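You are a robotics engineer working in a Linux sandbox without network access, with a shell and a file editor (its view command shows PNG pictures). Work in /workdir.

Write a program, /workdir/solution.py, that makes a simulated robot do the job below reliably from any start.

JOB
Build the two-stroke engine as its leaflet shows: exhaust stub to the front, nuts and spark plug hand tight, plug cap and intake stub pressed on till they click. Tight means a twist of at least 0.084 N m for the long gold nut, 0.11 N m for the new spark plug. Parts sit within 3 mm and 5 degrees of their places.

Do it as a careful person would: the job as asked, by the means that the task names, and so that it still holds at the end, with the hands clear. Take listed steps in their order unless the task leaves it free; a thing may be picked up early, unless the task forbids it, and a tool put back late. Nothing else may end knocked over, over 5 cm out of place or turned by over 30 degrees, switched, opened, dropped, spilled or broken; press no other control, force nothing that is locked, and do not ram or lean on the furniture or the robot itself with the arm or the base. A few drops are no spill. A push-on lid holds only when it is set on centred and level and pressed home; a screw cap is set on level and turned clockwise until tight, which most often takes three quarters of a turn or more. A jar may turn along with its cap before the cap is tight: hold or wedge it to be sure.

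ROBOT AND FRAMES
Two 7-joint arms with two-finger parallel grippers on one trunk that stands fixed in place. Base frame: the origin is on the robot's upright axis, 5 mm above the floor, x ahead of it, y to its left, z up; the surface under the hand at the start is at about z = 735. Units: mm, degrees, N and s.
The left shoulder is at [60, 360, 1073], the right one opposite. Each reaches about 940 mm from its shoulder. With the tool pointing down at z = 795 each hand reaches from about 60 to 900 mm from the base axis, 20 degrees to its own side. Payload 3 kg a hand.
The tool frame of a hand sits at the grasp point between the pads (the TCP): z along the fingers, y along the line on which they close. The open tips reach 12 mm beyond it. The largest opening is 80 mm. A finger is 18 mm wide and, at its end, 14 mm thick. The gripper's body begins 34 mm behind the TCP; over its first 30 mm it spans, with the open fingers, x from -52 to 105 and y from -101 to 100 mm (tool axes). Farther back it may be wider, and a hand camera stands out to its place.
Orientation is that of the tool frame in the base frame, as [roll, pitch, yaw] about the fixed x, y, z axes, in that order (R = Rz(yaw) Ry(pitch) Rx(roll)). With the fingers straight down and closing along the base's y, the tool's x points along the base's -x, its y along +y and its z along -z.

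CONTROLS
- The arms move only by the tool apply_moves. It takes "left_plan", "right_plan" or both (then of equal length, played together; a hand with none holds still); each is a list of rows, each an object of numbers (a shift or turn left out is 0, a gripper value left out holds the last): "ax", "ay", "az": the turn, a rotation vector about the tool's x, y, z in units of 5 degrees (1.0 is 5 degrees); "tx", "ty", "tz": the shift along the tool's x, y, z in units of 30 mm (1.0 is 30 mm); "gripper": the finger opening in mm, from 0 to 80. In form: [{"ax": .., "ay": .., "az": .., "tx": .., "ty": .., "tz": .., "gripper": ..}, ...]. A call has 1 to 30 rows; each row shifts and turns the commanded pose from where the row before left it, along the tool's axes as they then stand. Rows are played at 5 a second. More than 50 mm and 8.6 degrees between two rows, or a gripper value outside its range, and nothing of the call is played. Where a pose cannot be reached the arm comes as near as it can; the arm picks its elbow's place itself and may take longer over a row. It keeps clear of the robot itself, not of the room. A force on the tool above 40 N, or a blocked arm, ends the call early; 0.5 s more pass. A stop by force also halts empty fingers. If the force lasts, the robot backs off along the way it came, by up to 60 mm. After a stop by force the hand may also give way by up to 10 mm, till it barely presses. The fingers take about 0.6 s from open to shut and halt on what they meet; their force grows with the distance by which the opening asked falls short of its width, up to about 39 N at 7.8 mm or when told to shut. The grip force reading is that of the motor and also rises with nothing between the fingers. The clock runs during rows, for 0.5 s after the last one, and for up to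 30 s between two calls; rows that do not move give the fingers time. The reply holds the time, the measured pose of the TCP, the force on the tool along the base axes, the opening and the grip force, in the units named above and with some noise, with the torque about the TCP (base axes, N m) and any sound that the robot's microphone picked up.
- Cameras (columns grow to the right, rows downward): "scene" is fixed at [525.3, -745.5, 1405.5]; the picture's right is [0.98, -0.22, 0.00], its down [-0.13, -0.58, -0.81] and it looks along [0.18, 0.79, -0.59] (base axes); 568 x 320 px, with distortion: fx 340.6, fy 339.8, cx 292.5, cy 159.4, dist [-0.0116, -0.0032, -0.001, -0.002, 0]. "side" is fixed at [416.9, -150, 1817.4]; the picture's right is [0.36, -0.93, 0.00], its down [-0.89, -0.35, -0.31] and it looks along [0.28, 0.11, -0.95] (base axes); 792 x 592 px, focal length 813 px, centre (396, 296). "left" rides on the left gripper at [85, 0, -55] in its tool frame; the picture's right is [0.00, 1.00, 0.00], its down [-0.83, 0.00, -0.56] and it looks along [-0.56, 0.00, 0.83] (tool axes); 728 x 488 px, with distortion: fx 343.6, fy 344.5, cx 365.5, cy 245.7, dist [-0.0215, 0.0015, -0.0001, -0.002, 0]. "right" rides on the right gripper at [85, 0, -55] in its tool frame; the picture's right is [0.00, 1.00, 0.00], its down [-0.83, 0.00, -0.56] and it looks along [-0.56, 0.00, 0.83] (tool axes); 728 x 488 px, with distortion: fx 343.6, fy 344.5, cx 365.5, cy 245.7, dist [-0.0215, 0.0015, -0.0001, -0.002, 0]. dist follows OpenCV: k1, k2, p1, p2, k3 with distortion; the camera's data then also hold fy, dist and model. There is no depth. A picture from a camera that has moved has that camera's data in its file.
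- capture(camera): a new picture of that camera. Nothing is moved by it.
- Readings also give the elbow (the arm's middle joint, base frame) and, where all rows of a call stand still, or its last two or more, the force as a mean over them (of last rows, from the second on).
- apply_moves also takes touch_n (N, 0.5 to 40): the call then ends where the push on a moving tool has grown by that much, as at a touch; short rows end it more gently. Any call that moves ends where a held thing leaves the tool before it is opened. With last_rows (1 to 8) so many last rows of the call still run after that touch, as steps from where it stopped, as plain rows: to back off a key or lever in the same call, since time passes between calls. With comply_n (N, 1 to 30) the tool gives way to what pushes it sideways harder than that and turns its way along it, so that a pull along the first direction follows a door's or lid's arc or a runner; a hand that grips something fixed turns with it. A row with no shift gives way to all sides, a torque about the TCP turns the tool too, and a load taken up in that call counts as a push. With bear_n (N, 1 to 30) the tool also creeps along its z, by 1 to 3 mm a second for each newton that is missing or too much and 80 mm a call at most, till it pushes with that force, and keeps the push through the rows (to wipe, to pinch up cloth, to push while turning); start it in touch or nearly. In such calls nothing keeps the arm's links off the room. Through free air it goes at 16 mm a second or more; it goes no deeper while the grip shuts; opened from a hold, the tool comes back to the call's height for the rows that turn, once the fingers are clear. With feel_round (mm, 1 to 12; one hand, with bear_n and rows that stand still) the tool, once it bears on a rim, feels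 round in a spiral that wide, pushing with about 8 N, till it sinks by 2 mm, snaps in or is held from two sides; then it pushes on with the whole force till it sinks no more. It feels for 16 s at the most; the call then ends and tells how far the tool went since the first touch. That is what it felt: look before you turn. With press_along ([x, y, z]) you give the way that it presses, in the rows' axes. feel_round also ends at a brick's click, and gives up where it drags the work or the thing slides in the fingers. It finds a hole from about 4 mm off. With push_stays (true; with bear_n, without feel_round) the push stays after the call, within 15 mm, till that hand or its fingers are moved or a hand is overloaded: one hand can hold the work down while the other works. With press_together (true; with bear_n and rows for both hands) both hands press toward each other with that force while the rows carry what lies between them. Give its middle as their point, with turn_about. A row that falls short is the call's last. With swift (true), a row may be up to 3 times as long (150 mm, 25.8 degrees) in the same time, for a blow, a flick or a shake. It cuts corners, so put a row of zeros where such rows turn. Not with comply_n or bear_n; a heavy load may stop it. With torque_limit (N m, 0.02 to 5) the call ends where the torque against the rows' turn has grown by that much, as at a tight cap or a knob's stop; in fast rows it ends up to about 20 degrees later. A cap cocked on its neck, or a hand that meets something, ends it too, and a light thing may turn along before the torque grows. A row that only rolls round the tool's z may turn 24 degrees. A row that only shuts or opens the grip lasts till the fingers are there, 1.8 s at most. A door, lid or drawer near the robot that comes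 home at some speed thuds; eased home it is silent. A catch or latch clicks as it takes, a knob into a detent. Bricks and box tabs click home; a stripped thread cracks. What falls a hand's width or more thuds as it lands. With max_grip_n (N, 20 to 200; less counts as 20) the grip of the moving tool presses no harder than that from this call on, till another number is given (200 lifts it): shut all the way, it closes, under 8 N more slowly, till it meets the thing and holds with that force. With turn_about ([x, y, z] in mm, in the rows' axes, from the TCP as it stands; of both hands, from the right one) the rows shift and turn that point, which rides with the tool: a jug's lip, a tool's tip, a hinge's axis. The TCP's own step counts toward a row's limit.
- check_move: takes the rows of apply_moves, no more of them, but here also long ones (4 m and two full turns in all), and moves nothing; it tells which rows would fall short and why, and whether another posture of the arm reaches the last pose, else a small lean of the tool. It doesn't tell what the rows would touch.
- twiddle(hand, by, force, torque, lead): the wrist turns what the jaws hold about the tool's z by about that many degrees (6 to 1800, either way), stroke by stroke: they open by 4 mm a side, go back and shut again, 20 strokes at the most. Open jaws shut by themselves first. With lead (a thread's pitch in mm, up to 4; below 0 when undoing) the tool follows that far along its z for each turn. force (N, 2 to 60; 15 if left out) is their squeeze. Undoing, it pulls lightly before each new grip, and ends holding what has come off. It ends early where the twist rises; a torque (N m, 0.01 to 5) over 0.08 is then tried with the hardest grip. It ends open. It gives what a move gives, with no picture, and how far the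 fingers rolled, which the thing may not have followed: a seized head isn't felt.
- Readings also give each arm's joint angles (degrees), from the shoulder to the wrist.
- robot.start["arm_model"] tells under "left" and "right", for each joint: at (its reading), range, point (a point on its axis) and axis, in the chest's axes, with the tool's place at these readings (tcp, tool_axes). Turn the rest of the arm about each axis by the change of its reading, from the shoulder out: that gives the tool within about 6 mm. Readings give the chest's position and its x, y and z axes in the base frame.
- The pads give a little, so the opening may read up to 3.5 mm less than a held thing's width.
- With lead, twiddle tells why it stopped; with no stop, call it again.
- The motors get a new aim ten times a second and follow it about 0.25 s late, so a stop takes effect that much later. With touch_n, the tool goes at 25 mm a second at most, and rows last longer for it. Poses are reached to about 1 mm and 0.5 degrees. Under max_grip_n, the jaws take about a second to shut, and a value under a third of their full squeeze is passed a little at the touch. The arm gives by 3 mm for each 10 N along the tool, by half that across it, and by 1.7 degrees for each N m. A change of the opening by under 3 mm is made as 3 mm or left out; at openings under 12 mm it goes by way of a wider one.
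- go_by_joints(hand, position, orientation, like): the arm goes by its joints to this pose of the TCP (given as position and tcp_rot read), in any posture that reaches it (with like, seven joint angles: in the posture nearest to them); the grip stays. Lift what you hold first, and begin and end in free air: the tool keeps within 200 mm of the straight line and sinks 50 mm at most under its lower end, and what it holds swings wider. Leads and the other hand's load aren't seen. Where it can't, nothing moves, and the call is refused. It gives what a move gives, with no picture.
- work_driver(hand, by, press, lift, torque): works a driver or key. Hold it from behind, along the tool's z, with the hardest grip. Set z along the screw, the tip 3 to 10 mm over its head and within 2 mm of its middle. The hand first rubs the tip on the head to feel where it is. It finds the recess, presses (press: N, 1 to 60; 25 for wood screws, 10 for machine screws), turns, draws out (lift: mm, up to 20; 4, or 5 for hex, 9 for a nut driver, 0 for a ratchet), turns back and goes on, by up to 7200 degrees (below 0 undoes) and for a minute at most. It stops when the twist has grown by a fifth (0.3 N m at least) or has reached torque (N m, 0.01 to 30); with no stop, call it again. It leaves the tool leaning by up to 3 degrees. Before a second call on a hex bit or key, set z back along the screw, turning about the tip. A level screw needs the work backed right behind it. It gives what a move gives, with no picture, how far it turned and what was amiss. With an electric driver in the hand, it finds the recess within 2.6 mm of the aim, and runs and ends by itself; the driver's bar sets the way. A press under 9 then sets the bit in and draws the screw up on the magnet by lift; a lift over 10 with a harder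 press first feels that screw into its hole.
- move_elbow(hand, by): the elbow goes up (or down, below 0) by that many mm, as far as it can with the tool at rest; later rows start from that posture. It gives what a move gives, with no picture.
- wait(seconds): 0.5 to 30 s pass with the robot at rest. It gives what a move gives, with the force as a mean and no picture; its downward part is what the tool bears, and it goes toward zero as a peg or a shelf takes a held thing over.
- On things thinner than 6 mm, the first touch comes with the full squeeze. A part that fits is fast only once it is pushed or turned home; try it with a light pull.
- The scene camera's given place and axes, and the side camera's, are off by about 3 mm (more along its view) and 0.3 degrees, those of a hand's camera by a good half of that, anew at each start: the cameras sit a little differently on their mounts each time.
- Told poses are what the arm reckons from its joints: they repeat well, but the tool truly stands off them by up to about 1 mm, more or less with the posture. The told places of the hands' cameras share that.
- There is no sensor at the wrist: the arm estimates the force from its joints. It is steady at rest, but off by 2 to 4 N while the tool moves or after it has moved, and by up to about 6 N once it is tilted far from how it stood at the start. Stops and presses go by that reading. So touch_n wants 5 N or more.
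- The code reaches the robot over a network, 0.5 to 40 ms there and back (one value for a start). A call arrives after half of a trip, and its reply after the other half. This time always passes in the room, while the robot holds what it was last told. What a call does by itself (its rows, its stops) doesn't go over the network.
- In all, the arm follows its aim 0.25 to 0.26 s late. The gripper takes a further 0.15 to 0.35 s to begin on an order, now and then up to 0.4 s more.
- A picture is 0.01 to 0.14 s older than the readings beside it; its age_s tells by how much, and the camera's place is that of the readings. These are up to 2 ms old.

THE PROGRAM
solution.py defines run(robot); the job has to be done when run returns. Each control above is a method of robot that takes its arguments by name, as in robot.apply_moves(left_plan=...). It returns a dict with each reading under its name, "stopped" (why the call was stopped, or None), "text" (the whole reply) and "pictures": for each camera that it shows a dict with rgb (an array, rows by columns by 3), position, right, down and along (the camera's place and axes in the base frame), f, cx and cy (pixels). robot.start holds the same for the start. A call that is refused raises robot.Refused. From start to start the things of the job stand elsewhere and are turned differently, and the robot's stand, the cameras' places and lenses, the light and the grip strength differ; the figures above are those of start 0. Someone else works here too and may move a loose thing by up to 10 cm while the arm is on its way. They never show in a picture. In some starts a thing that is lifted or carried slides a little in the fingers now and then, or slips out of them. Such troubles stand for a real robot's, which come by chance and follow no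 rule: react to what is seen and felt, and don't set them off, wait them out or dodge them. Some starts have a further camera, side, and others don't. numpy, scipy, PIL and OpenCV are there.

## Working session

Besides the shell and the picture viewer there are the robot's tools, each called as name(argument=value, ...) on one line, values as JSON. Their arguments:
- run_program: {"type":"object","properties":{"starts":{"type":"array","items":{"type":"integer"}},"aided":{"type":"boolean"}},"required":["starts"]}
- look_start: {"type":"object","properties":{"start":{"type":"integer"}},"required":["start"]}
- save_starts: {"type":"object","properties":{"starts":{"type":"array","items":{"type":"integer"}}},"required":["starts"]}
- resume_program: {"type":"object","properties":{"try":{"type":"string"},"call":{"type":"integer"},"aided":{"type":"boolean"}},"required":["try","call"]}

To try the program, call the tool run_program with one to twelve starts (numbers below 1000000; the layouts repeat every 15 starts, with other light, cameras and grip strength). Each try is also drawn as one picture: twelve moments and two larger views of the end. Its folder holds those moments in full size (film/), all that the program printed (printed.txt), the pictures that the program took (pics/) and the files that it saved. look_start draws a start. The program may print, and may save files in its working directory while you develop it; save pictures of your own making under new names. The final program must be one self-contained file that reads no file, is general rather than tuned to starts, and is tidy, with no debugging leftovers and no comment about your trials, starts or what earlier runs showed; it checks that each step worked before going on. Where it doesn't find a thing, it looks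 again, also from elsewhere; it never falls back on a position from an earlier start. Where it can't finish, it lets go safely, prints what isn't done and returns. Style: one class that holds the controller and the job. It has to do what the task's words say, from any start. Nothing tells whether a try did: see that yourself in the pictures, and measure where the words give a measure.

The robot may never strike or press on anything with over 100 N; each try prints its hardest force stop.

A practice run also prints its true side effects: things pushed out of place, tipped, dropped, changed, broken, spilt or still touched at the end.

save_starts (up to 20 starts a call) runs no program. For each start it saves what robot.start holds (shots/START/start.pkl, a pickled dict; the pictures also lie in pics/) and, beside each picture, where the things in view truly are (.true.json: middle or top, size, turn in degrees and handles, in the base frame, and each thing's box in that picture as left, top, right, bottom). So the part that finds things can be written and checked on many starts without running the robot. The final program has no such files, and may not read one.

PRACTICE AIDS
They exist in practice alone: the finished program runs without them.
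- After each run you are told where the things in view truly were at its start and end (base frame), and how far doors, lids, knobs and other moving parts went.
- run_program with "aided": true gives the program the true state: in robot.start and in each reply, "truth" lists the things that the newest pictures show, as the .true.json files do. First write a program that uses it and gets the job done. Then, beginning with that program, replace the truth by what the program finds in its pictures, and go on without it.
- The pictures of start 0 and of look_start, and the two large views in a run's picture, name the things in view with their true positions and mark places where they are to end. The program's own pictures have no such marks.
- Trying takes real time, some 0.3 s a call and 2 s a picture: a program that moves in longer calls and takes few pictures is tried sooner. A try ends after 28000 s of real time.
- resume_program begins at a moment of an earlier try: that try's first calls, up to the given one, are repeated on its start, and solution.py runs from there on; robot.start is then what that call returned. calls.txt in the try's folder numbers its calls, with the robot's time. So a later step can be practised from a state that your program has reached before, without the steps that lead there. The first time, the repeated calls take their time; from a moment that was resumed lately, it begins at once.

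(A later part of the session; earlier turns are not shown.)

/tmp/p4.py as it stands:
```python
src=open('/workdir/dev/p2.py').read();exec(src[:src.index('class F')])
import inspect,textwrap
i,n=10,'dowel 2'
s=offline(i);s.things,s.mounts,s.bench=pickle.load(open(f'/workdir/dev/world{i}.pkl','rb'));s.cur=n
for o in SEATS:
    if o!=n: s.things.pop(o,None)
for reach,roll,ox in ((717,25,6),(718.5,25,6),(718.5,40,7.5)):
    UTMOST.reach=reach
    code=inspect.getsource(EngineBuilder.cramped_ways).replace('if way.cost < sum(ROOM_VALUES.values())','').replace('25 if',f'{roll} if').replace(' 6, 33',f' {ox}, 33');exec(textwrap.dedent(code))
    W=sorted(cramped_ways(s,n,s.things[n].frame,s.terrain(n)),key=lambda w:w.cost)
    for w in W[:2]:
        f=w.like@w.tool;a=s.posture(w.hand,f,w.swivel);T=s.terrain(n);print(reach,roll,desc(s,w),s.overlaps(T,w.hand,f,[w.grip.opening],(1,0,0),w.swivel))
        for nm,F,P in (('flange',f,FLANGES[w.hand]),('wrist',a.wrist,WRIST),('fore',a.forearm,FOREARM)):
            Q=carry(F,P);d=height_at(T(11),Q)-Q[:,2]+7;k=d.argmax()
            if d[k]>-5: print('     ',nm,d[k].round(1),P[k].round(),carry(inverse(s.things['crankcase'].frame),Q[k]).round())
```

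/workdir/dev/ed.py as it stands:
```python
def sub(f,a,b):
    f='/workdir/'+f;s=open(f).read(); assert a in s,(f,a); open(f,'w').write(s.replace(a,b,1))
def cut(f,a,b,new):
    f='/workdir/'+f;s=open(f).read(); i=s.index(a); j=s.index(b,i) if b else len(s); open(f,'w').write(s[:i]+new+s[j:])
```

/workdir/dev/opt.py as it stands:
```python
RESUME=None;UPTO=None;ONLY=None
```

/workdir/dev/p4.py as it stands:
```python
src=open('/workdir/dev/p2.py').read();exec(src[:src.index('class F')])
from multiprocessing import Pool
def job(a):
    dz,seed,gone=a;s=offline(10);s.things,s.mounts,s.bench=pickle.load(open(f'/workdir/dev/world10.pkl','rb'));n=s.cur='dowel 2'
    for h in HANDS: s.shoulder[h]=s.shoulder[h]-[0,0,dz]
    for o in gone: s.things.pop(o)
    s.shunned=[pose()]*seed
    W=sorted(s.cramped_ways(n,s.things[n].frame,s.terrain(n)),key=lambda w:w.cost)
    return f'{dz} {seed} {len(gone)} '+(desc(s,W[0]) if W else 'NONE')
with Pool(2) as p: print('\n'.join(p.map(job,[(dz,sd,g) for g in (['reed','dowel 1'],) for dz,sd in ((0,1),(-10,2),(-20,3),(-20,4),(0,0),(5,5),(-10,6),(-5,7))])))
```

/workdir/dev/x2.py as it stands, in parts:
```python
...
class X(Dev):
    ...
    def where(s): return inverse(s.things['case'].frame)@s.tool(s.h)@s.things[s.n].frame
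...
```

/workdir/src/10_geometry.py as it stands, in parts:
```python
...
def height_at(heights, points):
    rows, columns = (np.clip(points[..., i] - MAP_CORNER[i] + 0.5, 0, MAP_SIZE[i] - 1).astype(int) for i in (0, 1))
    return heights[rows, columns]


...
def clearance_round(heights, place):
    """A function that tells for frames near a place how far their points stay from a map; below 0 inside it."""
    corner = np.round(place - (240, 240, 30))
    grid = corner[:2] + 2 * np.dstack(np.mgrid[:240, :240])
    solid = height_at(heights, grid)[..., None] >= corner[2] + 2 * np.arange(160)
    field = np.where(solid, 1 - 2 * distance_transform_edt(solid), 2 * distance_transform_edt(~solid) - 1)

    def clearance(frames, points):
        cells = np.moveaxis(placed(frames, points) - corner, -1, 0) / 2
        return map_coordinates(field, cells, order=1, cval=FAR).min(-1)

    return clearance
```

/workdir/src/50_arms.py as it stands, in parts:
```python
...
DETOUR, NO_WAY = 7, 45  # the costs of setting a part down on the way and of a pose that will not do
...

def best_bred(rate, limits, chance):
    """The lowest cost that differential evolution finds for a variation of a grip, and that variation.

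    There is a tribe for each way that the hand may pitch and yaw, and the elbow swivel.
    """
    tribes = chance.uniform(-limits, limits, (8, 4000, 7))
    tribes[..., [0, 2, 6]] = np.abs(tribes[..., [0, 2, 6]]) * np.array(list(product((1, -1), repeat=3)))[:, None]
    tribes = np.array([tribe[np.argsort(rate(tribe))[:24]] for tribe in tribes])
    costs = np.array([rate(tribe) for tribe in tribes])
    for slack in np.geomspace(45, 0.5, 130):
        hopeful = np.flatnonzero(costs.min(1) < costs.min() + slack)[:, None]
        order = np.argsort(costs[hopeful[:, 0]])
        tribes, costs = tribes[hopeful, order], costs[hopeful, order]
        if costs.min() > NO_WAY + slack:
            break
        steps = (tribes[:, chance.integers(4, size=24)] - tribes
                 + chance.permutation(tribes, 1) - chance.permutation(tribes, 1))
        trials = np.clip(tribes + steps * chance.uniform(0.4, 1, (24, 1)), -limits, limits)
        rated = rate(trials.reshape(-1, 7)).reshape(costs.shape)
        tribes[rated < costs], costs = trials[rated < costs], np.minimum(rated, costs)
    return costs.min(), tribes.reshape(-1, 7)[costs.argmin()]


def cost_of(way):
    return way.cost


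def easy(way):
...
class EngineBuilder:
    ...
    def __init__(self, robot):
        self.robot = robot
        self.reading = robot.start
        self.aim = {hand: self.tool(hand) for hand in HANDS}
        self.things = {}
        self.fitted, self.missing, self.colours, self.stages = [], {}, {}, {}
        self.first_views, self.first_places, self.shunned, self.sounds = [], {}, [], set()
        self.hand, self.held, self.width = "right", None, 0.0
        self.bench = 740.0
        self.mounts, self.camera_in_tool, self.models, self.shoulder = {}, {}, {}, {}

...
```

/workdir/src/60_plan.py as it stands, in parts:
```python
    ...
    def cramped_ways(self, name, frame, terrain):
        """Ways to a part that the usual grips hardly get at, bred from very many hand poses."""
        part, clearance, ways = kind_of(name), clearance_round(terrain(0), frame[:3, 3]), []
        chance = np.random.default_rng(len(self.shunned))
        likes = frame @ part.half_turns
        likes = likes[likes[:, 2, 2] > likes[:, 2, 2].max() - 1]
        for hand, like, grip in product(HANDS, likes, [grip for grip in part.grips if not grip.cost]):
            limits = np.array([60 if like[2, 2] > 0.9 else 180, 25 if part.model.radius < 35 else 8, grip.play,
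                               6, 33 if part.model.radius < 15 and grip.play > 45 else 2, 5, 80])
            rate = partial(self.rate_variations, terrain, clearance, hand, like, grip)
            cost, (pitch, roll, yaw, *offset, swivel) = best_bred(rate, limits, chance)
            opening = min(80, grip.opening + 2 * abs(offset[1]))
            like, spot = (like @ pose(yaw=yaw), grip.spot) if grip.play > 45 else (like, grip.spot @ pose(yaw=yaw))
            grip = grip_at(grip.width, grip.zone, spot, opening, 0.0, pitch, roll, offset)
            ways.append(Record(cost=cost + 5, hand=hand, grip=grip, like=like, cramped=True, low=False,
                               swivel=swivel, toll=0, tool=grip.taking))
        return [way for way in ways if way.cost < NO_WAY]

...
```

```bash
cd /workdir && export OMP_NUM_THREADS=1 && cat > /tmp/e.py <<'E'
exec(open('/workdir/dev/ed.py').read())
cut('src/50_arms.py','def best_bred','def cost_of(','''def best_bred(rate, limits, chance):
    """The variation of a grip that an evolution strategy finds to cost least.

    A line starts for each sign of pitch, yaw, offset and swivel, and takes steps like those that have paid off.
    """
    lines = []
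    for pitch, yaw, aside, swivel in product((1, -1), repeat=4):
        signs = np.array([pitch, 0, yaw, 0, aside, 0, swivel])
        trials = chance.uniform(-limits * (signs < 1), limits * (signs > -1), (2000, 7))
        lines.append(Record(mean=trials[rate(trials).argmin()], cost=np.inf,
                            steps=chance.normal(0, np.minimum(limits / 3, 7), (30, 7))))
    for slack in np.geomspace(40, 0.5, 45):
        for line in lines:
            trials = np.clip(line.mean + chance.normal(0, 0.21, (50, 30)) @ line.steps, -limits, limits)
            costs = rate(trials)
            best = trials[np.argsort(costs)[:8]]
            line.steps, line.mean = np.vstack([best - line.mean, line.steps])[:30], best.mean(0)
            if costs.min() < line.cost:
                line.cost, line.variation = costs.min(), best[0]
        lines.sort(key=cost_of)
        lines = [line for line in lines[:int(2 + slack / 2)] if line.cost < lines[0].cost + slack]
        if lines[0].cost > NO_WAY + 2 * slack:
            break
    return lines[0]


''')
f='src/60_plan.py'
sub(f,'''            rate = partial(self.rate_variations, terrain, clearance, hand, like, grip)
            cost, (pitch, roll, yaw, *offset, swivel) = best_bred(rate, limits, chance)
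''','''            best = best_bred(partial(self.rate_variations, terrain, clearance, hand, like, grip), limits, self.chance)
            pitch, roll, yaw, *offset, swivel = best.variation
''')
sub(f,'cost=cost + 5','cost=best.cost + 5')
sub(f,'''        chance = np.random.default_rng(len(self.shunned))
''','')
sub('src/50_arms.py','        self.bench = 740.0\n','        self.bench, self.chance = 740.0, np.random.default_rng(0)\n')
E
python3 /tmp/e.py; sed -i 's/s.shunned=.*/s.chance=np.random.default_rng(seed)/' dev/p4.py; time python3 dev/p4.py
```

```text
0 1 2 L c31 tilt35 m[7, 3] turn-113 swivel-61 q5=79 bend29 span701 w10.5 open79 roll5 bite0.5
-10 2 2 NONE
-20 3 2 L c33 tilt35 m[6, 2] turn-114 swivel-60 q5=77 bend28 span705 w10.5 open77 roll4 bite0.5
-20 4 2 L c34 tilt35 m[6, 1] turn-114 swivel-61 q5=78 bend28 span705 w10.5 open77 roll4 bite0.5
0 0 2 L c31 tilt35 m[7, 3] turn-113 swivel-61 q5=78 bend29 span701 w10.5 open79 roll4 bite0.6
5 5 2 L c44 tilt33 m[0, 1] turn68 swivel-68 q5=91 bend37 span701 w10.5 open80 roll3 bite0.6
-10 6 2 L c32 tilt35 m[7, 3] turn-113 swivel-63 q5=81 bend30 span703 w10.5 open80 roll4 bite0.5
-5 7 2 L c44 tilt34 m[0, 2] turn67 swivel-61 q5=85 bend34 span703 w10.5 open80 roll3 bite0.6
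real	4m34.628s
user	8m37.476s
sys	0m20.915s
```

```bash
cd /workdir && export OMP_NUM_THREADS=1 && (timeout 570 python3 dev/p2.py 0 1 2 3 > /tmp/new_a.txt & timeout 570 python3 dev/p2.py 10 11 14 > /tmp/new_b.txt; wait); cat /tmp/new_a.txt /tmp/new_b.txt | sed 's/ q5=[0-9]*//; s/ [a-z]* *[0-9]*->bench tilt 0//' | cut -c1-150
```

```text
0:
    reed L c16 tilt30 m[13, 10] turn104 swivel-17 bend63 span717 w50 open66 roll-13 bite1.0 138s
    dowel 2 R c16 tilt11 m[13, 10] turn68 swivel13 bend70 span714 w10.5 open21 roll3 bite0.5 196s
    reed L c21 tilt0 m[13, 13] turn25 swivel0 bend25 span488 w42 open54 roll0 bite0.9 201s | 202s
1:
    cap R c9 tilt12 m[13, 13] turn-51 swivel0 bend40 span681 w20.6 open33 roll-0 bite1.5 113s
    dowel 2 R c20 tilt35 m[13, 13] turn130 swivel-1 bend22 span717 w10.5 open24 roll0 bite0.6 168s | 174s
2:
    dowel 1 L c16 tilt32 m[10, 12] turn100 swivel-11 bend75 span717 w10.5 open21 roll-6 bite0.7 70s | 76s
10:
    reed R c15 tilt45 m[12, 13] turn-158 swivel11 bend37 span717 w50 open66 roll-8 bite1.0 115s
    dowel 1 L c13 tilt45 m[11, 13] turn111 swivel0 bend71 span714 w10.5 open20 roll-0 bite1.1 117s
    [dowel 2 no hand can get at it] | 233s
11:
    dowel 1 L c23 tilt52 m[8, 13] turn112 swivel-14 bend52 span692 w10.5 open58 roll-0 bite0.6 126s
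    dowel 2 R c21 tilt12 m[6, 3] turn-77 swivel-39 bend75 span717 w10.5 open24 roll6 bite0.8 186s | 192s
```

```bash
cd /workdir && export OMP_NUM_THREADS=1 && cat > /tmp/e.py <<'E'
exec(open('/workdir/dev/ed.py').read())
cut('src/50_arms.py','def best_bred','def cost_of(','''def best_bred(rate, limits, chance):
    """The lowest cost that an evolution strategy finds for a variation of a grip, and that variation."""
    best = chance.uniform(-limits, limits, (60000, 7))
    best, paths = best[np.argsort(rate(best))], np.zeros_like(best)
    for count, scatter in zip(np.geomspace(200, 3, 30).astype(int), np.geomspace(1.3, 0.15, 30)):
        brood = max(6, 240 // count), count
        steps = chance.normal(0, scatter, (*brood, 7)) * [5, 4, 6, 2, 6, 2, 8] * chance.uniform(0, 1, (*brood, 1))
        steps += paths[:count] * chance.uniform(0, 1, (*brood, 1))
        trials = np.clip(best[:count] + np.vstack([0 * steps[:1], steps]), -limits, limits)
        costs = rate(trials.reshape(-1, 7)).reshape(-1, count)
        trials, order = trials[costs.argmin(0), np.arange(count)], np.argsort(costs.min(0))
        best, paths = trials[order], (0.6 * paths[:count] + trials - best[:count])[order]
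        if costs.min() > NO_WAY + 25 * scatter:
            break
    return costs.min(), best[0]


''')
f='src/60_plan.py'
sub(f,'''            best = best_bred(partial(self.rate_variations, terrain, clearance, hand, like, grip), limits, self.chance)
            pitch, roll, yaw, *offset, swivel = best.variation
''','''            rate = partial(self.rate_variations, terrain, clearance, hand, like, grip)
            cost, (pitch, roll, yaw, *offset, swivel) = best_bred(rate, limits, self.chance)
''')
sub(f,'cost=best.cost + 5','cost=cost + 5')
sub('src/10_geometry.py','''    solid = height_at(heights, grid)[..., None] >= corner[2] + 2 * np.arange(160)
    field = np.where(solid, 1 - 2 * distance_transform_edt(solid), 2 * distance_transform_edt(~solid) - 1)
''','''    field = 2 * distance_transform_edt(height_at(heights, grid)[..., None] < corner[2] + 2 * np.arange(160)) - 1
    field -= 0.3 * np.cumsum(np.clip(5 - field, 0, 2)[..., ::-1], -1)[..., ::-1]
''')
sub('src/10_geometry.py','stay from a map; below 0 inside it."""','stay from a map, or how deep they are."""')
E
python3 /tmp/e.py; time python3 dev/p4.py
```

```text
0 1 2 L c32 tilt35 m[9, 3] turn-111 swivel-65 q5=83 bend31 span701 w10.5 open80 roll4 bite0.6
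-10 2 2 L c35 tilt34 m[5, 3] turn-112 swivel-57 q5=76 bend30 span702 w10.5 open80 roll3 bite0.5
-20 3 2 L c34 tilt36 m[6, 2] turn-114 swivel-62 q5=80 bend28 span705 w10.5 open77 roll4 bite0.5
-20 4 2 L c34 tilt35 m[8, 3] turn-112 swivel-67 q5=85 bend31 span705 w10.5 open80 roll4 bite0.5
0 0 2 L c33 tilt35 m[5, 2] turn-113 swivel-54 q5=72 bend28 span700 w10.5 open80 roll4 bite0.6
5 5 2 L c32 tilt35 m[7, 1] turn-113 swivel-64 q5=81 bend31 span700 w10.5 open79 roll4 bite0.6
-10 6 2 L c33 tilt36 m[7, 3] turn-113 swivel-65 q5=82 bend30 span703 w10.5 open80 roll4 bite0.5
-5 7 2 L c33 tilt35 m[9, 3] turn-111 swivel-64 q5=83 bend31 span702 w10.5 open80 roll4 bite0.5
real	1m21.855s
user	2m30.519s
sys	0m7.161s
```

```bash
cd /workdir && export OMP_NUM_THREADS=1 && (timeout 570 python3 dev/p2.py 0 1 2 3 > /tmp/new_a.txt & timeout 570 python3 dev/p2.py 10 11 14 > /tmp/new_b.txt; wait); cat /tmp/new_a.txt /tmp/new_b.txt | sed 's/ q5=[0-9]*//; s/ [a-z]* *[0-9]*->bench tilt 0//' | cut -c1-150; dev/mk.sh dev/devmix.py dev/opt.py dev/j1.py
```

```text
0:
    reed L c16 tilt30 m[13, 10] turn102 swivel-13 bend63 span717 w50 open66 roll-13 bite1.0 71s
    dowel 2 R c17 tilt43 m[13, 13] turn-119 swivel14 bend73 span713 w10.5 open28 roll-6 bite0.6 100s
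    reed L c21 tilt0 m[13, 13] turn25 swivel0 bend25 span488 w42 open54 roll0 bite0.9 106s | 107s
1:
    cap R c9 tilt12 m[13, 13] turn-51 swivel0 bend40 span681 w20.6 open33 roll-0 bite1.5 41s
    dowel 2 R c20 tilt36 m[13, 13] turn131 swivel1 bend21 span717 w10.5 open21 roll-1 bite0.5 60s | 66s
2:
    dowel 1 L c17 tilt33 m[10, 11] turn97 swivel-4 bend75 span717 w10.5 open24 roll-7 bite0.6 28s | 34s
3:
    reed R c12 tilt25 m[13, 13] turn-49 swivel16 bend21 span657 w50 open63 roll1 bite1.0 48s
    dowel 1 R c19 tilt28 m[10, 7] turn89 swivel17 bend76 span717 w10.5 open23 roll-9 bite0.8 79s
    copper L c12 tilt35 m[13, 13] turn-138 swivel0 bend15 span698 w64 open76 roll0 bite1.0 81s | 85s
10:
    reed R c15 tilt46 m[12, 13] turn-157 swivel13 bend37 span717 w50 open66 roll-9 bite1.0 47s
    dowel 1 L c13 tilt45 m[11, 13] turn111 swivel0 bend71 span714 w10.5 open20 roll-0 bite1.1 48s
    dowel 2 L c39 tilt35 m[9, 3] turn-111 swivel-68 bend33 span701 w10.5 open80 roll4 bite0.5 90s | 95s
11:
    dowel 1 L c23 tilt53 m[8, 13] turn108 swivel0 bend59 span695 w10.5 open55 roll-0 bite0.6 60s
    dowel 2 R c20 tilt17 m[7, 7] turn-92 swivel19 bend72 span716 w10.5 open39 roll6 bite0.8 84s | 90s
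14:
    dowel 2 R c27 tilt3 m[9, 13] turn99 swivel1 bend28 span551 w10.5 open35 roll0 bite0.7 80s dowel 2->bench tilt 90
    barrel R c7 tilt0 m[13, 13] turn-62 swivel0 bend48 span640 w26.5 open38 roll0 bite1.0 241s
    dowel 2 R c11 tilt45 m[13, 13] turn-4 swivel0 bend69 span636 w10.5 open20 roll0 bite0.5 242s | 248s
1991 solution.py
```

run_program(starts=[100,115,130,105,106,107,108,110,101,104,112,114])

```text
start 100: the program did not end by itself; ended at 73 s after 48 calls; force stops 0; side effects: none; picture: runs/032_start100/film.png
truly, at the start (base frame, mm): green base gasket middle [580.0, 348.0, 753.0], turned -82.0 degrees; copper head gasket middle [689.0, 363.0, 753.0], turned -82.0 degrees; finned cylinder barrel middle [553.0, 180.0, 767.0], turned -44.0 degrees; small finned head middle [715.0, 216.0, 749.0], turned 122.0 degrees; hollow dowel middle [788.0, 66.0, 744.0], turned 26.0 degrees; hollow dowel middle [851.0, 38.0, 744.0], turned -85.0 degrees; thick black washer middle [770.0, -179.0, 761.0], turned -83.0 degrees; thick black washer middle [776.0, -229.0, 761.0], turned -83.0 degrees; thick black washer middle [782.0, -278.0, 761.0], turned -83.0 degrees; thick black washer middle [789.0, -328.0, 761.0], turned -83.0 degrees; reed valve middle [868.0, -22.0, 753.0], turned -165.0 degrees; long gold nut middle [718.0, -186.0, 759.0], turned -83.0 degrees; long gold nut middle [725.0, -235.0, 759.0], turned -83.0 degrees; long gold nut middle [731.0, -285.0, 759.0], turned -83.0 degrees; long gold nut middle [737.0, -334.0, 759.0], turned -83.0 degrees; new spark plug middle [842.0, -271.0, 776.0], turned -83.0 degrees
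truly, at the end (base frame, mm): green base gasket middle [580.0, 348.0, 753.0], turned -82.0 degrees; copper head gasket middle [689.0, 363.0, 753.0], turned -82.0 degrees; finned cylinder barrel middle [553.0, 180.0, 767.0], turned -44.0 degrees; small finned head middle [715.0, 216.0, 749.0], turned 122.0 degrees; hollow dowel middle [788.0, 66.0, 744.0], turned 26.0 degrees; hollow dowel middle [851.0, 38.0, 744.0], turned -85.0 degrees; thick black washer middle [770.0, -179.0, 761.0], turned -83.0 degrees; thick black washer middle [776.0, -229.0, 761.0], turned -83.0 degrees; thick black washer middle [782.0, -278.0, 761.0], turned -83.0 degrees; thick black washer middle [789.0, -328.0, 761.0], turned -83.0 degrees; reed valve middle [868.0, -22.0, 753.0], turned -165.0 degrees; long gold nut middle [718.0, -186.0, 759.0], turned -83.0 degrees; long gold nut middle [725.0, -235.0, 759.0], turned -83.0 degrees; long gold nut middle [731.0, -285.0, 759.0], turned -83.0 degrees; long gold nut middle [737.0, -334.0, 759.0], turned -83.0 degrees; new spark plug middle [842.0, -271.0, 776.0], turned -83.0 degrees

start 115: the program ran to its end; ended at 2418 s after 914 calls; force stops 0; side effects: none; picture: runs/032_start115/film.png
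truly, at the start (base frame, mm): green base gasket middle [580.0, 348.0, 760.0], turned -82.0 degrees; copper head gasket middle [689.0, 363.0, 760.0], turned -82.0 degrees; finned cylinder barrel middle [553.0, 180.0, 774.0], turned -44.0 degrees; small finned head middle [715.0, 217.0, 756.0], turned 122.0 degrees; hollow dowel middle [788.0, 66.0, 750.0], turned 26.0 degrees; hollow dowel middle [851.0, 38.0, 750.0], turned -85.0 degrees; thick black washer middle [770.0, -179.0, 767.0], turned -83.0 degrees; thick black washer middle [776.0, -229.0, 767.0], turned -83.0 degrees; thick black washer middle [782.0, -278.0, 767.0], turned -83.0 degrees; thick black washer middle [789.0, -328.0, 767.0], turned -83.0 degrees; reed valve middle [868.0, -22.0, 759.0], turned -165.0 degrees; long gold nut middle [718.0, -185.0, 766.0], turned -83.0 degrees; long gold nut middle [725.0, -235.0, 766.0], turned -83.0 degrees; long gold nut middle [731.0, -285.0, 766.0], turned -83.0 degrees; long gold nut middle [737.0, -334.0, 766.0], turned -83.0 degrees; new spark plug middle [842.0, -271.0, 782.0], turned -83.0 degrees
truly, at the end (base frame, mm): green base gasket middle [704.0, 35.0, 836.0], turned -78.0 degrees; copper head gasket middle [705.0, 34.0, 899.0], turned -78.0 degrees; finned cylinder barrel middle [695.0, 32.0, 867.0], turned -78.0 degrees; small finned head middle [705.0, 34.0, 913.0], turned 102.0 degrees; hollow dowel middle [738.0, 14.0, 837.0], turned 173.0 degrees; hollow dowel middle [671.0, 57.0, 837.0], turned 95.0 degrees; thick black washer middle [726.0, 68.0, 927.0], turned -76.0 degrees; thick black washer middle [683.0, 2.0, 927.0], turned -71.0 degrees; thick black washer middle [738.0, 14.0, 927.0], turned -63.0 degrees; thick black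 washer middle [671.0, 56.0, 927.0], turned -51.0 degrees; reed valve middle [722.0, -45.0, 805.0], turned -78.0 degrees; long gold nut middle [726.0, 68.0, 938.0], turned -119.0 degrees; long gold nut middle [683.0, 1.0, 938.0], turned -62.0 degrees; long gold nut middle [737.0, 13.0, 938.0], turned -84.0 degrees; long gold nut middle [671.0, 56.0, 938.0], turned -67.0 degrees; new spark plug middle [705.0, 34.0, 946.0], turned -40.0 degrees
The reed valve: it slipped out of the fingers.
The reed valve: the fingers did not close on it.
The reed valve: it was no longer at its place.
fitted 18

start 130: the program ran to its end; ended at 751 s after 388 calls; force stops 0; side effects: none; picture: runs/032_start130/film.png
truly, at the start (base frame, mm): green base gasket middle [580.0, 348.0, 756.0], turned -82.0 degrees; copper head gasket middle [689.0, 363.0, 756.0], turned -82.0 degrees; finned cylinder barrel middle [553.0, 180.0, 770.0], turned -44.0 degrees; small finned head middle [715.0, 217.0, 752.0], turned 122.0 degrees; hollow dowel middle [788.0, 66.0, 747.0], turned 26.0 degrees; hollow dowel middle [851.0, 38.0, 747.0], turned -85.0 degrees; thick black washer middle [770.0, -179.0, 764.0], turned -83.0 degrees; thick black washer middle [776.0, -229.0, 764.0], turned -83.0 degrees; thick black washer middle [782.0, -278.0, 764.0], turned -83.0 degrees; thick black washer middle [789.0, -328.0, 764.0], turned -83.0 degrees; reed valve middle [868.0, -22.0, 756.0], turned -165.0 degrees; long gold nut middle [718.0, -185.0, 762.0], turned -83.0 degrees; long gold nut middle [725.0, -235.0, 762.0], turned -83.0 degrees; long gold nut middle [731.0, -285.0, 762.0], turned -83.0 degrees; long gold nut middle [737.0, -334.0, 762.0], turned -83.0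 degrees; new spark plug middle [842.0, -271.0, 778.0], turned -83.0 degrees
truly, at the end (base frame, mm): green base gasket middle [704.0, 35.0, 832.0], turned -78.0 degrees; copper head gasket middle [689.0, 363.0, 756.0], turned -82.0 degrees; finned cylinder barrel middle [695.0, 33.0, 864.0], turned -78.0 degrees; small finned head middle [715.0, 217.0, 752.0], turned 122.0 degrees; hollow dowel middle [737.0, 13.0, 834.0], turned -164.0 degrees; hollow dowel middle [671.0, 56.0, 834.0], turned 33.0 degrees; thick black washer middle [770.0, -179.0, 764.0], turned -83.0 degrees; thick black washer middle [776.0, -229.0, 764.0], turned -83.0 degrees; thick black washer middle [782.0, -278.0, 764.0], turned -83.0 degrees; thick black washer middle [789.0, -328.0, 764.0], turned -83.0 degrees; reed valve middle [885.0, -14.0, 750.0], turned -122.0 degrees; long gold nut middle [718.0, -185.0, 762.0], turned -83.0 degrees; long gold nut middle [725.0, -235.0, 762.0], turned -83.0 degrees; long gold nut middle [731.0, -285.0, 762.0], turned -83.0 degrees; long gold nut middle [737.0, -334.0, 762.0], turned -83.0 degrees; new spark plug middle [842.0, -271.0, 778.0], turned -83.0 degrees
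The reed valve: the fingers did not close on it.
The reed valve: no hand can get at it.
The reed valve: no hand can get at it.
The dowel: no hand can get at it.
The cylinder barrel: it does not sit right.
The cylinder barrel: it does not sit right.
The cylinder barrel: it was no longer at its place.
The cylinder barrel: it slipped out of the fingers.
The cylinder barrel: it was no longer at its place.
The cylinder barrel: it was no longer at its place.
The cylinder barrel: it slipped out of the fingers.
FAILED Setback('it slipped out of the fingers')
fitted 3

start 105: the program ran to its end; ended at 1979 s after 828 calls; force stops 0; side effects: none; picture: runs/032_start105/film.png
truly, at the start (base frame, mm): green base gasket middle [594.0, 342.0, 762.0], turned -70.0 degrees; copper head gasket middle [698.0, 379.0, 762.0], turned -70.0 degrees; finned cylinder barrel middle [515.0, 138.0, 777.0], turned 10.0 degrees; small finned head middle [654.0, 212.0, 759.0], turned -103.0 degrees; hollow dowel middle [782.0, 155.0, 753.0], turned 56.0 degrees; hollow dowel middle [763.0, -51.0, 753.0], turned 81.0 degrees; thick black washer middle [719.0, -180.0, 770.0], turned -78.0 degrees; thick black washer middle [730.0, -229.0, 770.0], turned -78.0 degrees; thick black washer middle [740.0, -278.0, 770.0], turned -78.0 degrees; thick black washer middle [750.0, -327.0, 770.0], turned -78.0 degrees; reed valve middle [804.0, 36.0, 762.0], turned -60.0 degrees; long gold nut middle [668.0, -191.0, 769.0], turned -78.0 degrees; long gold nut middle [679.0, -240.0, 769.0], turned -78.0 degrees; long gold nut middle [689.0, -289.0, 769.0], turned -78.0 degrees; long gold nut middle [700.0, -338.0, 769.0], turned -78.0 degrees; new spark plug middle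 [799.0, -266.0, 785.0], turned -78.0 degrees
truly, at the end (base frame, mm): green base gasket middle [672.0, 43.0, 838.0], turned -82.0 degrees; copper head gasket middle [672.0, 42.0, 902.0], turned -81.0 degrees; finned cylinder barrel middle [663.0, 41.0, 870.0], turned -81.0 degrees; small finned head middle [672.0, 42.0, 916.0], turned -81.0 degrees; thick black washer middle [695.0, 74.0, 930.0], turned -75.0 degrees; thick black washer middle [648.0, 10.0, 930.0], turned -76.0 degrees; thick black washer middle [704.0, 19.0, 930.0], turned -51.0 degrees; thick black washer middle [640.0, 65.0, 930.0], turned -51.0 degrees; reed valve middle [685.0, -38.0, 808.0], turned 99.0 degrees; long gold nut middle [695.0, 74.0, 941.0], turned -120.0 degrees; long gold nut middle [648.0, 10.0, 941.0], turned -61.0 degrees; long gold nut middle [704.0, 19.0, 941.0], turned -86.0 degrees; long gold nut middle [639.0, 66.0, 941.0], turned -65.0 degrees; new spark plug middle [672.0, 42.0, 949.0], turned -43.0 degrees; red plug cap middle [672.0, 42.0, 974.0], turned -43.0 degrees; black intake stub middle [685.0, -38.0, 837.0], turned 9.0 degrees
The reed valve: it was no longer at its place.
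fitted 18

start 106: the program ran to its end; ended at 2114 s after 775 calls; force stops 1, the hardest at 40 N; side effects: none; picture: runs/032_start106/film.png
truly, at the start (base frame, mm): green base gasket middle [508.0, 292.0, 753.0], turned -76.0 degrees; copper head gasket middle [614.0, 319.0, 753.0], turned -76.0 degrees; finned cylinder barrel middle [802.0, -56.0, 767.0], turned -16.0 degrees; small finned head middle [747.0, 176.0, 749.0], turned -92.0 degrees; hollow dowel middle [944.0, -315.0, 744.0], turned 164.0 degrees; hollow dowel middle [836.0, -405.0, 744.0], turned -125.0 degrees; thick black washer middle [715.0, -199.0, 761.0], turned -76.0 degrees; thick black washer middle [727.0, -247.0, 761.0], turned -76.0 degrees; thick black washer middle [738.0, -296.0, 761.0], turned -76.0 degrees; thick black washer middle [750.0, -344.0, 761.0], turned -76.0 degrees; reed valve middle [480.0, -157.0, 753.0], turned -177.0 degrees; long gold nut middle [664.0, -211.0, 759.0], turned -76.0 degrees; long gold nut middle [676.0, -260.0, 759.0], turned -76.0 degrees; long gold nut middle [688.0, -308.0, 759.0], turned -76.0 degrees; long gold nut middle [700.0, -357.0, 759.0], turned -76.0 degrees; new spark plug middle [797.0, -282.0, 776.0], turned -76.0 degrees
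truly, at the end (base frame, mm): green base gasket middle [677.0, -1.0, 829.0], turned -80.0 degrees; copper head gasket middle [676.0, -1.0, 893.0], turned -80.0 degrees; finned cylinder barrel middle [667.0, -3.0, 861.0], turned -80.0 degrees; small finned head middle [676.0, -1.0, 906.0], turned -79.0 degrees; hollow dowel middle [644.0, 22.0, 833.0], turned 49.0 degrees; hollow dowel middle [709.0, -24.0, 832.0], turned -122.0 degrees; thick black washer middle [699.0, 32.0, 921.0], turned -95.0 degrees; thick black washer middle [654.0, -33.0, 921.0], turned -50.0 degrees; thick black washer middle [708.0, -24.0, 921.0], turned -50.0 degrees; thick black washer middle [643.0, 22.0, 921.0], turned -50.0 degrees; reed valve middle [691.0, -82.0, 799.0], turned 100.0 degrees; long gold nut middle [699.0, 31.0, 931.0], turned -62.0 degrees; long gold nut middle [653.0, -34.0, 931.0], turned -61.0 degrees; long gold nut middle [708.0, -24.0, 931.0], turned -71.0 degrees; long gold nut middle [643.0, 21.0, 931.0], turned -66.0 degrees; new spark plug middle [676.0, -1.0, 940.0], turned -42.0 degrees
The cylinder barrel: it was no longer at its place.
fitted 18

start 107: the program ran to its end; ended at 2086 s after 758 calls; force stops 0; side effects: none; picture: runs/032_start107/film.png
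truly, at the start (base frame, mm): green base gasket middle [550.0, 398.0, 750.0], turned -78.0 degrees; copper head gasket middle [658.0, 421.0, 750.0], turned -78.0 degrees; finned cylinder barrel middle [543.0, 139.0, 765.0], turned 119.0 degrees; small finned head middle [680.0, 280.0, 747.0], turned -52.0 degrees; hollow dowel middle [752.0, -340.0, 741.0], turned -17.0 degrees; hollow dowel middle [776.0, 82.0, 741.0], turned -141.0 degrees; thick black washer middle [708.0, -104.0, 758.0], turned -74.0 degrees; thick black washer middle [722.0, -152.0, 758.0], turned -74.0 degrees; thick black washer middle [736.0, -200.0, 758.0], turned -74.0 degrees; thick black washer middle [749.0, -248.0, 758.0], turned -74.0 degrees; reed valve middle [509.0, -18.0, 750.0], turned -26.0 degrees; long gold nut middle [658.0, -118.0, 757.0], turned -74.0 degrees; long gold nut middle [672.0, -166.0, 757.0], turned -74.0 degrees; long gold nut middle [686.0, -214.0, 757.0], turned -74.0 degrees; long gold nut middle [699.0, -262.0, 757.0], turned -74.0 degrees; new spark plug middle [793.0, -183.0, 773.0], turned -74.0 degrees
truly, at the end (base frame, mm): green base gasket middle [677.0, 85.0, 826.0], turned -76.0 degrees; copper head gasket middle [675.0, 84.0, 890.0], turned -76.0 degrees; finned cylinder barrel middle [667.0, 82.0, 858.0], turned -76.0 degrees; small finned head middle [676.0, 83.0, 903.0], turned -77.0 degrees; hollow dowel middle [643.0, 105.0, 828.0], turned 28.0 degrees; hollow dowel middle [710.0, 64.0, 828.0], turned 80.0 degrees; thick black washer middle [697.0, 117.0, 918.0], turned -75.0 degrees; thick black washer middle [655.0, 50.0, 918.0], turned -71.0 degrees; thick black washer middle [709.0, 63.0, 918.0], turned -47.0 degrees; thick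 black washer middle [643.0, 105.0, 918.0], turned -46.0 degrees; reed valve middle [696.0, 4.0, 796.0], turned -77.0 degrees; long gold nut middle [697.0, 118.0, 928.0], turned -15.0 degrees; long gold nut middle [655.0, 50.0, 928.0], turned -58.0 degrees; long gold nut middle [710.0, 63.0, 928.0], turned -127.0 degrees; long gold nut middle [642.0, 105.0, 928.0], turned -64.0 degrees; new spark plug middle [676.0, 83.0, 937.0], turned -40.0 degrees
fitted 18

start 108: the program ran to its end; ended at 2260 s after 850 calls; force stops 0; side effects: none; picture: runs/032_start108/film.png
truly, at the start (base frame, mm): green base gasket middle [813.0, 275.0, 765.0], turned -98.0 degrees; copper head gasket middle [922.0, 260.0, 765.0], turned -98.0 degrees; finned cylinder barrel middle [524.0, 114.0, 779.0], turned 118.0 degrees; small finned head middle [764.0, 159.0, 761.0], turned -80.0 degrees; hollow dowel middle [751.0, -30.0, 755.0], turned 75.0 degrees; hollow dowel middle [537.0, -32.0, 755.0], turned 10.0 degrees; thick black washer middle [535.0, -197.0, 772.0], turned -97.0 degrees; thick black washer middle [530.0, -246.0, 772.0], turned -97.0 degrees; thick black washer middle [524.0, -296.0, 772.0], turned -97.0 degrees; thick black washer middle [518.0, -346.0, 772.0], turned -97.0 degrees; reed valve middle [829.0, -116.0, 764.0], turned -110.0 degrees; long gold nut middle [484.0, -190.0, 771.0], turned -96.0 degrees; long gold nut middle [478.0, -240.0, 771.0], turned -97.0 degrees; long gold nut middle [472.0, -290.0, 771.0], turned -97.0 degrees; long gold nut middle [466.0, -340.0, 771.0], turned -97.0 degrees; new spark plug middle [584.0, -303.0, 787.0], turned -97.0 degrees
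truly, at the end (base frame, mm): green base gasket middle [665.0, -26.0, 841.0], turned -98.0 degrees; copper head gasket middle [664.0, -25.0, 904.0], turned -98.0 degrees; finned cylinder barrel middle [655.0, -25.0, 872.0], turned -98.0 degrees; small finned head middle [664.0, -27.0, 918.0], turned -98.0 degrees; hollow dowel middle [688.0, -58.0, 843.0], turned 73.0 degrees; hollow dowel middle [640.0, 6.0, 843.0], turned 18.0 degrees; thick black washer middle [696.0, -2.0, 932.0], turned -54.0 degrees; thick black washer middle [633.0, -50.0, 932.0], turned -70.0 degrees; thick black washer middle [688.0, -58.0, 932.0], turned -52.0 degrees; thick black washer middle [640.0, 6.0, 932.0], turned -55.0 degrees; reed valve middle [653.0, -107.0, 810.0], turned 82.0 degrees; long gold nut middle [696.0, -2.0, 943.0], turned -79.0 degrees; long gold nut middle [632.0, -50.0, 943.0], turned -121.0 degrees; long gold nut middle [688.0, -58.0, 943.0], turned -89.0 degrees; long gold nut middle [640.0, 6.0, 943.0], turned -41.0 degrees; new spark plug middle [664.0, -27.0, 951.0], turned -77.0 degrees
The dowel: it had to be put aside.
The reed valve: it was no longer at its place.
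fitted 18

start 110: the program ran to its end; ended at 1851 s after 731 calls; force stops 0; side effects: none; picture: runs/032_start110/film.png
truly, at the start (base frame, mm): green base gasket middle [630.0, 527.0, 762.0], turned -91.0 degrees; copper head gasket middle [740.0, 526.0, 762.0], turned -91.0 degrees; finned cylinder barrel middle [730.0, 396.0, 776.0], turned 89.0 degrees; small finned head middle [499.0, 226.0, 758.0], turned 70.0 degrees; hollow dowel middle [819.0, 152.0, 752.0], turned -17.0 degrees; hollow dowel middle [796.0, 194.0, 752.0], turned -142.0 degrees; thick black washer middle [637.0, -36.0, 769.0], turned -87.0 degrees; thick black washer middle [640.0, -86.0, 769.0], turned -87.0 degrees; thick black washer middle [643.0, -136.0, 769.0], turned -87.0 degrees; thick black washer middle [646.0, -186.0, 769.0], turned -87.0 degrees; reed valve middle [526.0, 97.0, 761.0], turned 128.0 degrees; long gold nut middle [585.0, -39.0, 768.0], turned -87.0 degrees; long gold nut middle [588.0, -89.0, 768.0], turned -87.0 degrees; long gold nut middle [591.0, -139.0, 768.0], turned -87.0 degrees; long gold nut middle [594.0, -189.0, 768.0], turned -87.0 degrees; new spark plug middle [703.0, -133.0, 784.0], turned -87.0 degrees
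truly, at the end (base frame, mm): 
The dowel: it slipped out of the fingers.
The green base gasket: it slipped out of the fingers.
The spark plug: it slipped out of the fingers.
The reed valve: it slipped out of the fingers.
The reed valve: no hand can get at it.
The reed valve: no hand can get at it.
The reed valve: no hand can get at it.
The reed valve: no hand can get at it.
The reed valve: no hand can get at it.
The reed valve: no hand can get at it.
FAILED Setback('no hand can get at it')
fitted 16

start 101: the program ran to its end; ended at 2017 s after 730 calls; force stops 0; side effects: none; picture: runs/032_start101/film.png
truly, at the start (base frame, mm): green base gasket middle [737.0, 140.0, 748.0], turned -102.0 degrees; copper head gasket middle [845.0, 117.0, 748.0], turned -102.0 degrees; finned cylinder barrel middle [509.0, -202.0, 762.0], turned -42.0 degrees; small finned head middle [796.0, -7.0, 744.0], turned 93.0 degrees; hollow dowel middle [827.0, -193.0, 739.0], turned -73.0 degrees; hollow dowel middle [712.0, -135.0, 747.0], turned 88.0 degrees; thick black washer middle [558.0, -369.0, 756.0], turned -100.0 degrees; thick black washer middle [550.0, -419.0, 756.0], turned -100.0 degrees; thick black washer middle [541.0, -468.0, 756.0], turned -100.0 degrees; thick black washer middle [532.0, -517.0, 756.0], turned -100.0 degrees; reed valve middle [773.0, -463.0, 748.0], turned -90.0 degrees; long gold nut middle [507.0, -360.0, 754.0], turned -100.0 degrees; long gold nut middle [499.0, -409.0, 754.0], turned -100.0 degrees; long gold nut middle [490.0, -459.0, 754.0], turned -100.0 degrees; long gold nut middle [481.0, -508.0, 754.0], turned -100.0 degrees; new spark plug middle [600.0, -478.0, 770.0], turned -100.0 degrees
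truly, at the end (base frame, mm): green base gasket middle [680.0, -177.0, 824.0], turned -104.0 degrees; copper head gasket middle [681.0, -177.0, 887.0], turned -104.0 degrees; finned cylinder barrel middle [672.0, -174.0, 856.0], turned -104.0 degrees; small finned head middle [680.0, -177.0, 901.0], turned 76.0 degrees; thick black washer middle [714.0, -157.0, 916.0], turned -76.0 degrees; thick black washer middle [647.0, -198.0, 916.0], turned -82.0 degrees; thick black washer middle [701.0, -211.0, 916.0], turned -101.0 degrees; thick black washer middle [660.0, -143.0, 916.0], turned -59.0 degrees; reed valve middle [661.0, -258.0, 794.0], turned -104.0 degrees; long gold nut middle [714.0, -157.0, 926.0], turned -54.0 degrees; long gold nut middle [647.0, -198.0, 926.0], turned -69.0 degrees; long gold nut middle [701.0, -211.0, 926.0], turned -92.0 degrees; long gold nut middle [660.0, -143.0, 926.0], turned -76.0 degrees; new spark plug middle [680.0, -177.0, 934.0], turned -52.0 degrees; red plug cap middle [680.0, -177.0, 960.0], turned -66.0 degrees; black intake stub middle [661.0, -258.0, 823.0], turned -75.0 degrees
The dowel: it was no longer at its place.
The dowel: it was not quite where it had been seen.
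fitted 18

start 104: the program ran to its end; ended at 2201 s after 911 calls; force stops 0; side effects: none; picture: runs/032_start104/film.png
truly, at the start (base frame, mm): green base gasket middle [579.0, 506.0, 749.0], turned -81.0 degrees; copper head gasket middle [688.0, 524.0, 749.0], turned -81.0 degrees; finned cylinder barrel middle [397.0, 303.0, 763.0], turned 134.0 degrees; small finned head middle [669.0, 387.0, 745.0], turned -167.0 degrees; hollow dowel middle [533.0, -100.0, 740.0], turned -158.0 degrees; hollow dowel middle [568.0, 37.0, 737.0], turned 113.0 degrees; thick black washer middle [657.0, -30.0, 757.0], turned -90.0 degrees; thick black washer middle [657.0, -80.0, 757.0], turned -90.0 degrees; thick black washer middle [657.0, -130.0, 757.0], turned -90.0 degrees; thick black washer middle [657.0, -180.0, 757.0], turned -90.0 degrees; reed valve middle [501.0, 121.0, 749.0], turned 81.0 degrees; long gold nut middle [605.0, -30.0, 755.0], turned -90.0 degrees; long gold nut middle [605.0, -80.0, 755.0], turned -90.0 degrees; long gold nut middle [605.0, -130.0, 755.0], turned -90.0 degrees; long gold nut middle [605.0, -180.0, 755.0], turned -90.0 degrees; new spark plug middle [717.0, -130.0, 771.0], turned -90.0 degrees
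truly, at the end (base frame, mm): green base gasket middle [616.0, 170.0, 825.0], turned -79.0 degrees; copper head gasket middle [615.0, 171.0, 888.0], turned -80.0 degrees; finned cylinder barrel middle [607.0, 168.0, 857.0], turned -80.0 degrees; small finned head middle [615.0, 170.0, 902.0], turned -79.0 degrees; hollow dowel middle [583.0, 192.0, 827.0], turned -127.0 degrees; thick black washer middle [638.0, 203.0, 916.0], turned -65.0 degrees; thick black washer middle [593.0, 137.0, 916.0], turned -58.0 degrees; thick black washer middle [648.0, 148.0, 916.0], turned -64.0 degrees; thick black washer middle [582.0, 192.0, 916.0], turned -56.0 degrees; reed valve middle [631.0, 90.0, 795.0], turned -79.0 degrees; long gold nut middle [638.0, 203.0, 927.0], turned -59.0 degrees; long gold nut middle [593.0, 137.0, 927.0], turned -74.0 degrees; long gold nut middle [648.0, 148.0, 927.0], turned -84.0 degrees; long gold nut middle [583.0, 192.0, 927.0], turned -64.0 degrees; new spark plug middle [615.0, 170.0, 935.0], turned -58.0 degrees; red plug cap middle [615.0, 170.0, 961.0], turned -58.0 degrees
The reed valve: it was no longer at its place.
The reed valve: it was no longer at its place.
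fitted 18

start 112: the program ran to its end; ended at 2464 s after 947 calls; force stops 0; side effects: none; picture: runs/032_start112/film.png
truly, at the start (base frame, mm): green base gasket middle [566.0, 525.0, 760.0], turned -76.0 degrees; copper head gasket middle [673.0, 552.0, 760.0], turned -76.0 degrees; finned cylinder barrel middle [359.0, 296.0, 774.0], turned 155.0 degrees; small finned head middle [687.0, 384.0, 756.0], turned 69.0 degrees; hollow dowel middle [784.0, 168.0, 751.0], turned -154.0 degrees; hollow dowel middle [812.0, 97.0, 751.0], turned 101.0 degrees; thick black washer middle [628.0, 17.0, 768.0], turned -93.0 degrees; thick black washer middle [625.0, -33.0, 768.0], turned -93.0 degrees; thick black washer middle [623.0, -83.0, 768.0], turned -93.0 degrees; thick black washer middle [620.0, -133.0, 768.0], turned -93.0 degrees; reed valve middle [750.0, 274.0, 760.0], turned 17.0 degrees; long gold nut middle [576.0, 20.0, 766.0], turned -93.0 degrees; long gold nut middle [573.0, -30.0, 766.0], turned -93.0 degrees; long gold nut middle [571.0, -80.0, 766.0], turned -93.0 degrees; long gold nut middle [568.0, -130.0, 766.0], turned -93.0 degrees; new spark plug middle [682.0, -86.0, 783.0], turned -93.0 degrees
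truly, at the end (base frame, mm): green base gasket middle [620.0, 208.0, 836.0], turned -78.0 degrees; copper head gasket middle [619.0, 207.0, 900.0], turned -77.0 degrees; finned cylinder barrel middle [610.0, 206.0, 868.0], turned -77.0 degrees; small finned head middle [619.0, 209.0, 913.0], turned 103.0 degrees; hollow dowel middle [586.0, 230.0, 838.0], turned 147.0 degrees; hollow dowel middle [653.0, 187.0, 838.0], turned 68.0 degrees; thick black washer middle [640.0, 242.0, 928.0], turned -63.0 degrees; thick black washer middle [598.0, 175.0, 928.0], turned -78.0 degrees; thick black washer middle [652.0, 187.0, 928.0], turned -78.0 degrees; thick black washer middle [585.0, 229.0, 928.0], turned -42.0 degrees; reed valve middle [638.0, 128.0, 806.0], turned -78.0 degrees; long gold nut middle [640.0, 242.0, 938.0], turned -59.0 degrees; long gold nut middle [598.0, 175.0, 938.0], turned -73.0 degrees; long gold nut middle [653.0, 187.0, 938.0], turned -96.0 degrees; long gold nut middle [586.0, 229.0, 938.0], turned -63.0 degrees; new spark plug middle [619.0, 209.0, 947.0], turned -66.0 degrees
The reed valve: the fingers did not close on it.
fitted 18

start 114: the program ran to its end; ended at 2046 s after 711 calls; force stops 0; side effects: none; picture: runs/032_start114/film.png
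truly, at the start (base frame, mm): green base gasket middle [598.0, 283.0, 760.0], turned -71.0 degrees; copper head gasket middle [702.0, 318.0, 760.0], turned -72.0 degrees; finned cylinder barrel middle [784.0, 69.0, 774.0], turned -136.0 degrees; small finned head middle [521.0, 125.0, 756.0], turned 34.0 degrees; hollow dowel middle [534.0, -112.0, 751.0], turned 146.0 degrees; hollow dowel middle [541.0, -141.0, 751.0], turned 152.0 degrees; thick black washer middle [672.0, -192.0, 768.0], turned -81.0 degrees; thick black washer middle [680.0, -241.0, 768.0], turned -81.0 degrees; thick black washer middle [688.0, -290.0, 768.0], turned -81.0 degrees; thick black washer middle [697.0, -340.0, 768.0], turned -81.0 degrees; reed valve middle [556.0, -57.0, 760.0], turned 71.0 degrees; long gold nut middle [621.0, -200.0, 766.0], turned -80.0 degrees; long gold nut middle [629.0, -249.0, 766.0], turned -81.0 degrees; long gold nut middle [637.0, -299.0, 766.0], turned -81.0 degrees; long gold nut middle [645.0, -348.0, 766.0], turned -81.0 degrees; new spark plug middle [747.0, -280.0, 783.0], turned -81.0 degrees
truly, at the end (base frame, mm): green base gasket middle [670.0, -2.0, 836.0], turned -88.0 degrees; copper head gasket middle [669.0, -3.0, 900.0], turned -88.0 degrees; finned cylinder barrel middle [660.0, -2.0, 868.0], turned -88.0 degrees; small finned head middle [670.0, -3.0, 913.0], turned 92.0 degrees; thick black washer middle [696.0, 27.0, 928.0], turned -65.0 degrees; thick black washer middle [643.0, -31.0, 928.0], turned -66.0 degrees; thick black washer middle [699.0, -29.0, 928.0], turned -58.0 degrees; thick black washer middle [641.0, 25.0, 928.0], turned -44.0 degrees; reed valve middle [673.0, -85.0, 806.0], turned 92.0 degrees;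 long gold nut middle [697.0, 27.0, 938.0], turned -52.0 degrees; long gold nut middle [642.0, -31.0, 938.0], turned -50.0 degrees; long gold nut middle [698.0, -29.0, 938.0], turned -76.0 degrees; long gold nut middle [641.0, 25.0, 938.0], turned -57.0 degrees; new spark plug middle [670.0, -3.0, 947.0], turned -35.0 degrees; red plug cap middle [670.0, -3.0, 972.0], turned -50.0 degrees; black intake stub middle [673.0, -85.0, 835.0], turned -27.0 degrees
fitted 18
```

```bash
cd /workdir; ls -la --time-style=full-iso runs/032_start100 | cut -c25-; cat runs/032_start100/printed.txt | tail -5; tail -5 runs/032_start100/log.txt | cut -c1-200; tail -2 runs/032_start100/calls.txt; grep -h "PLAN" runs/032_start*/log.txt | awk '{print $NF}' | sort -n | tail -12 | tr '\n' ' '
```

```text
nt    4096 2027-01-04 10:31:53.836563072 +0000 .
nt    4096 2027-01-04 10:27:10.552549529 +0000 ..
nt     990 1970-01-01 00:00:00.000000000 +0000 calls.txt
nt 1143590 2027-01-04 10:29:56.056557441 +0000 ck48.pkl
nt    4096 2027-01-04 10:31:53.376563050 +0000 film
nt 1562682 1970-01-01 00:00:00.000000000 +0000 film.png
nt     595 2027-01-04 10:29:56.024557440 +0000 log.txt
nt    4096 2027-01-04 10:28:03.383411278 +0000 pics
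nt       0 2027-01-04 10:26:59.604549006 +0000 printed.txt
nt  110959 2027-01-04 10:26:59.257137592 +0000 solution.py
 spot #48 head [715.77 215.68 736.55] yaw -57.98 tilt 0.03 score 0.95 n 2624
 spot #48 reed [867.41 -22.89 736.52] yaw 15.29 tilt 0.02 score 0.95 n 754
 spot #48 dowel 1 [788.4   65.41 736.61] yaw -0.00 tilt 0.00 score 0.75 n 391
 spot #48 dowel 2 [850.75  36.69 736.56] yaw 0.00 tilt 0.00 score 0.77 n 392
CHECKPOINT survey call 48 clock 72.8
47 72.8 s apply_moves
48 72.8 s capture
75s 79s 80s 84s 88s 88s 93s 95s 95s 96s 96s 101s 
```

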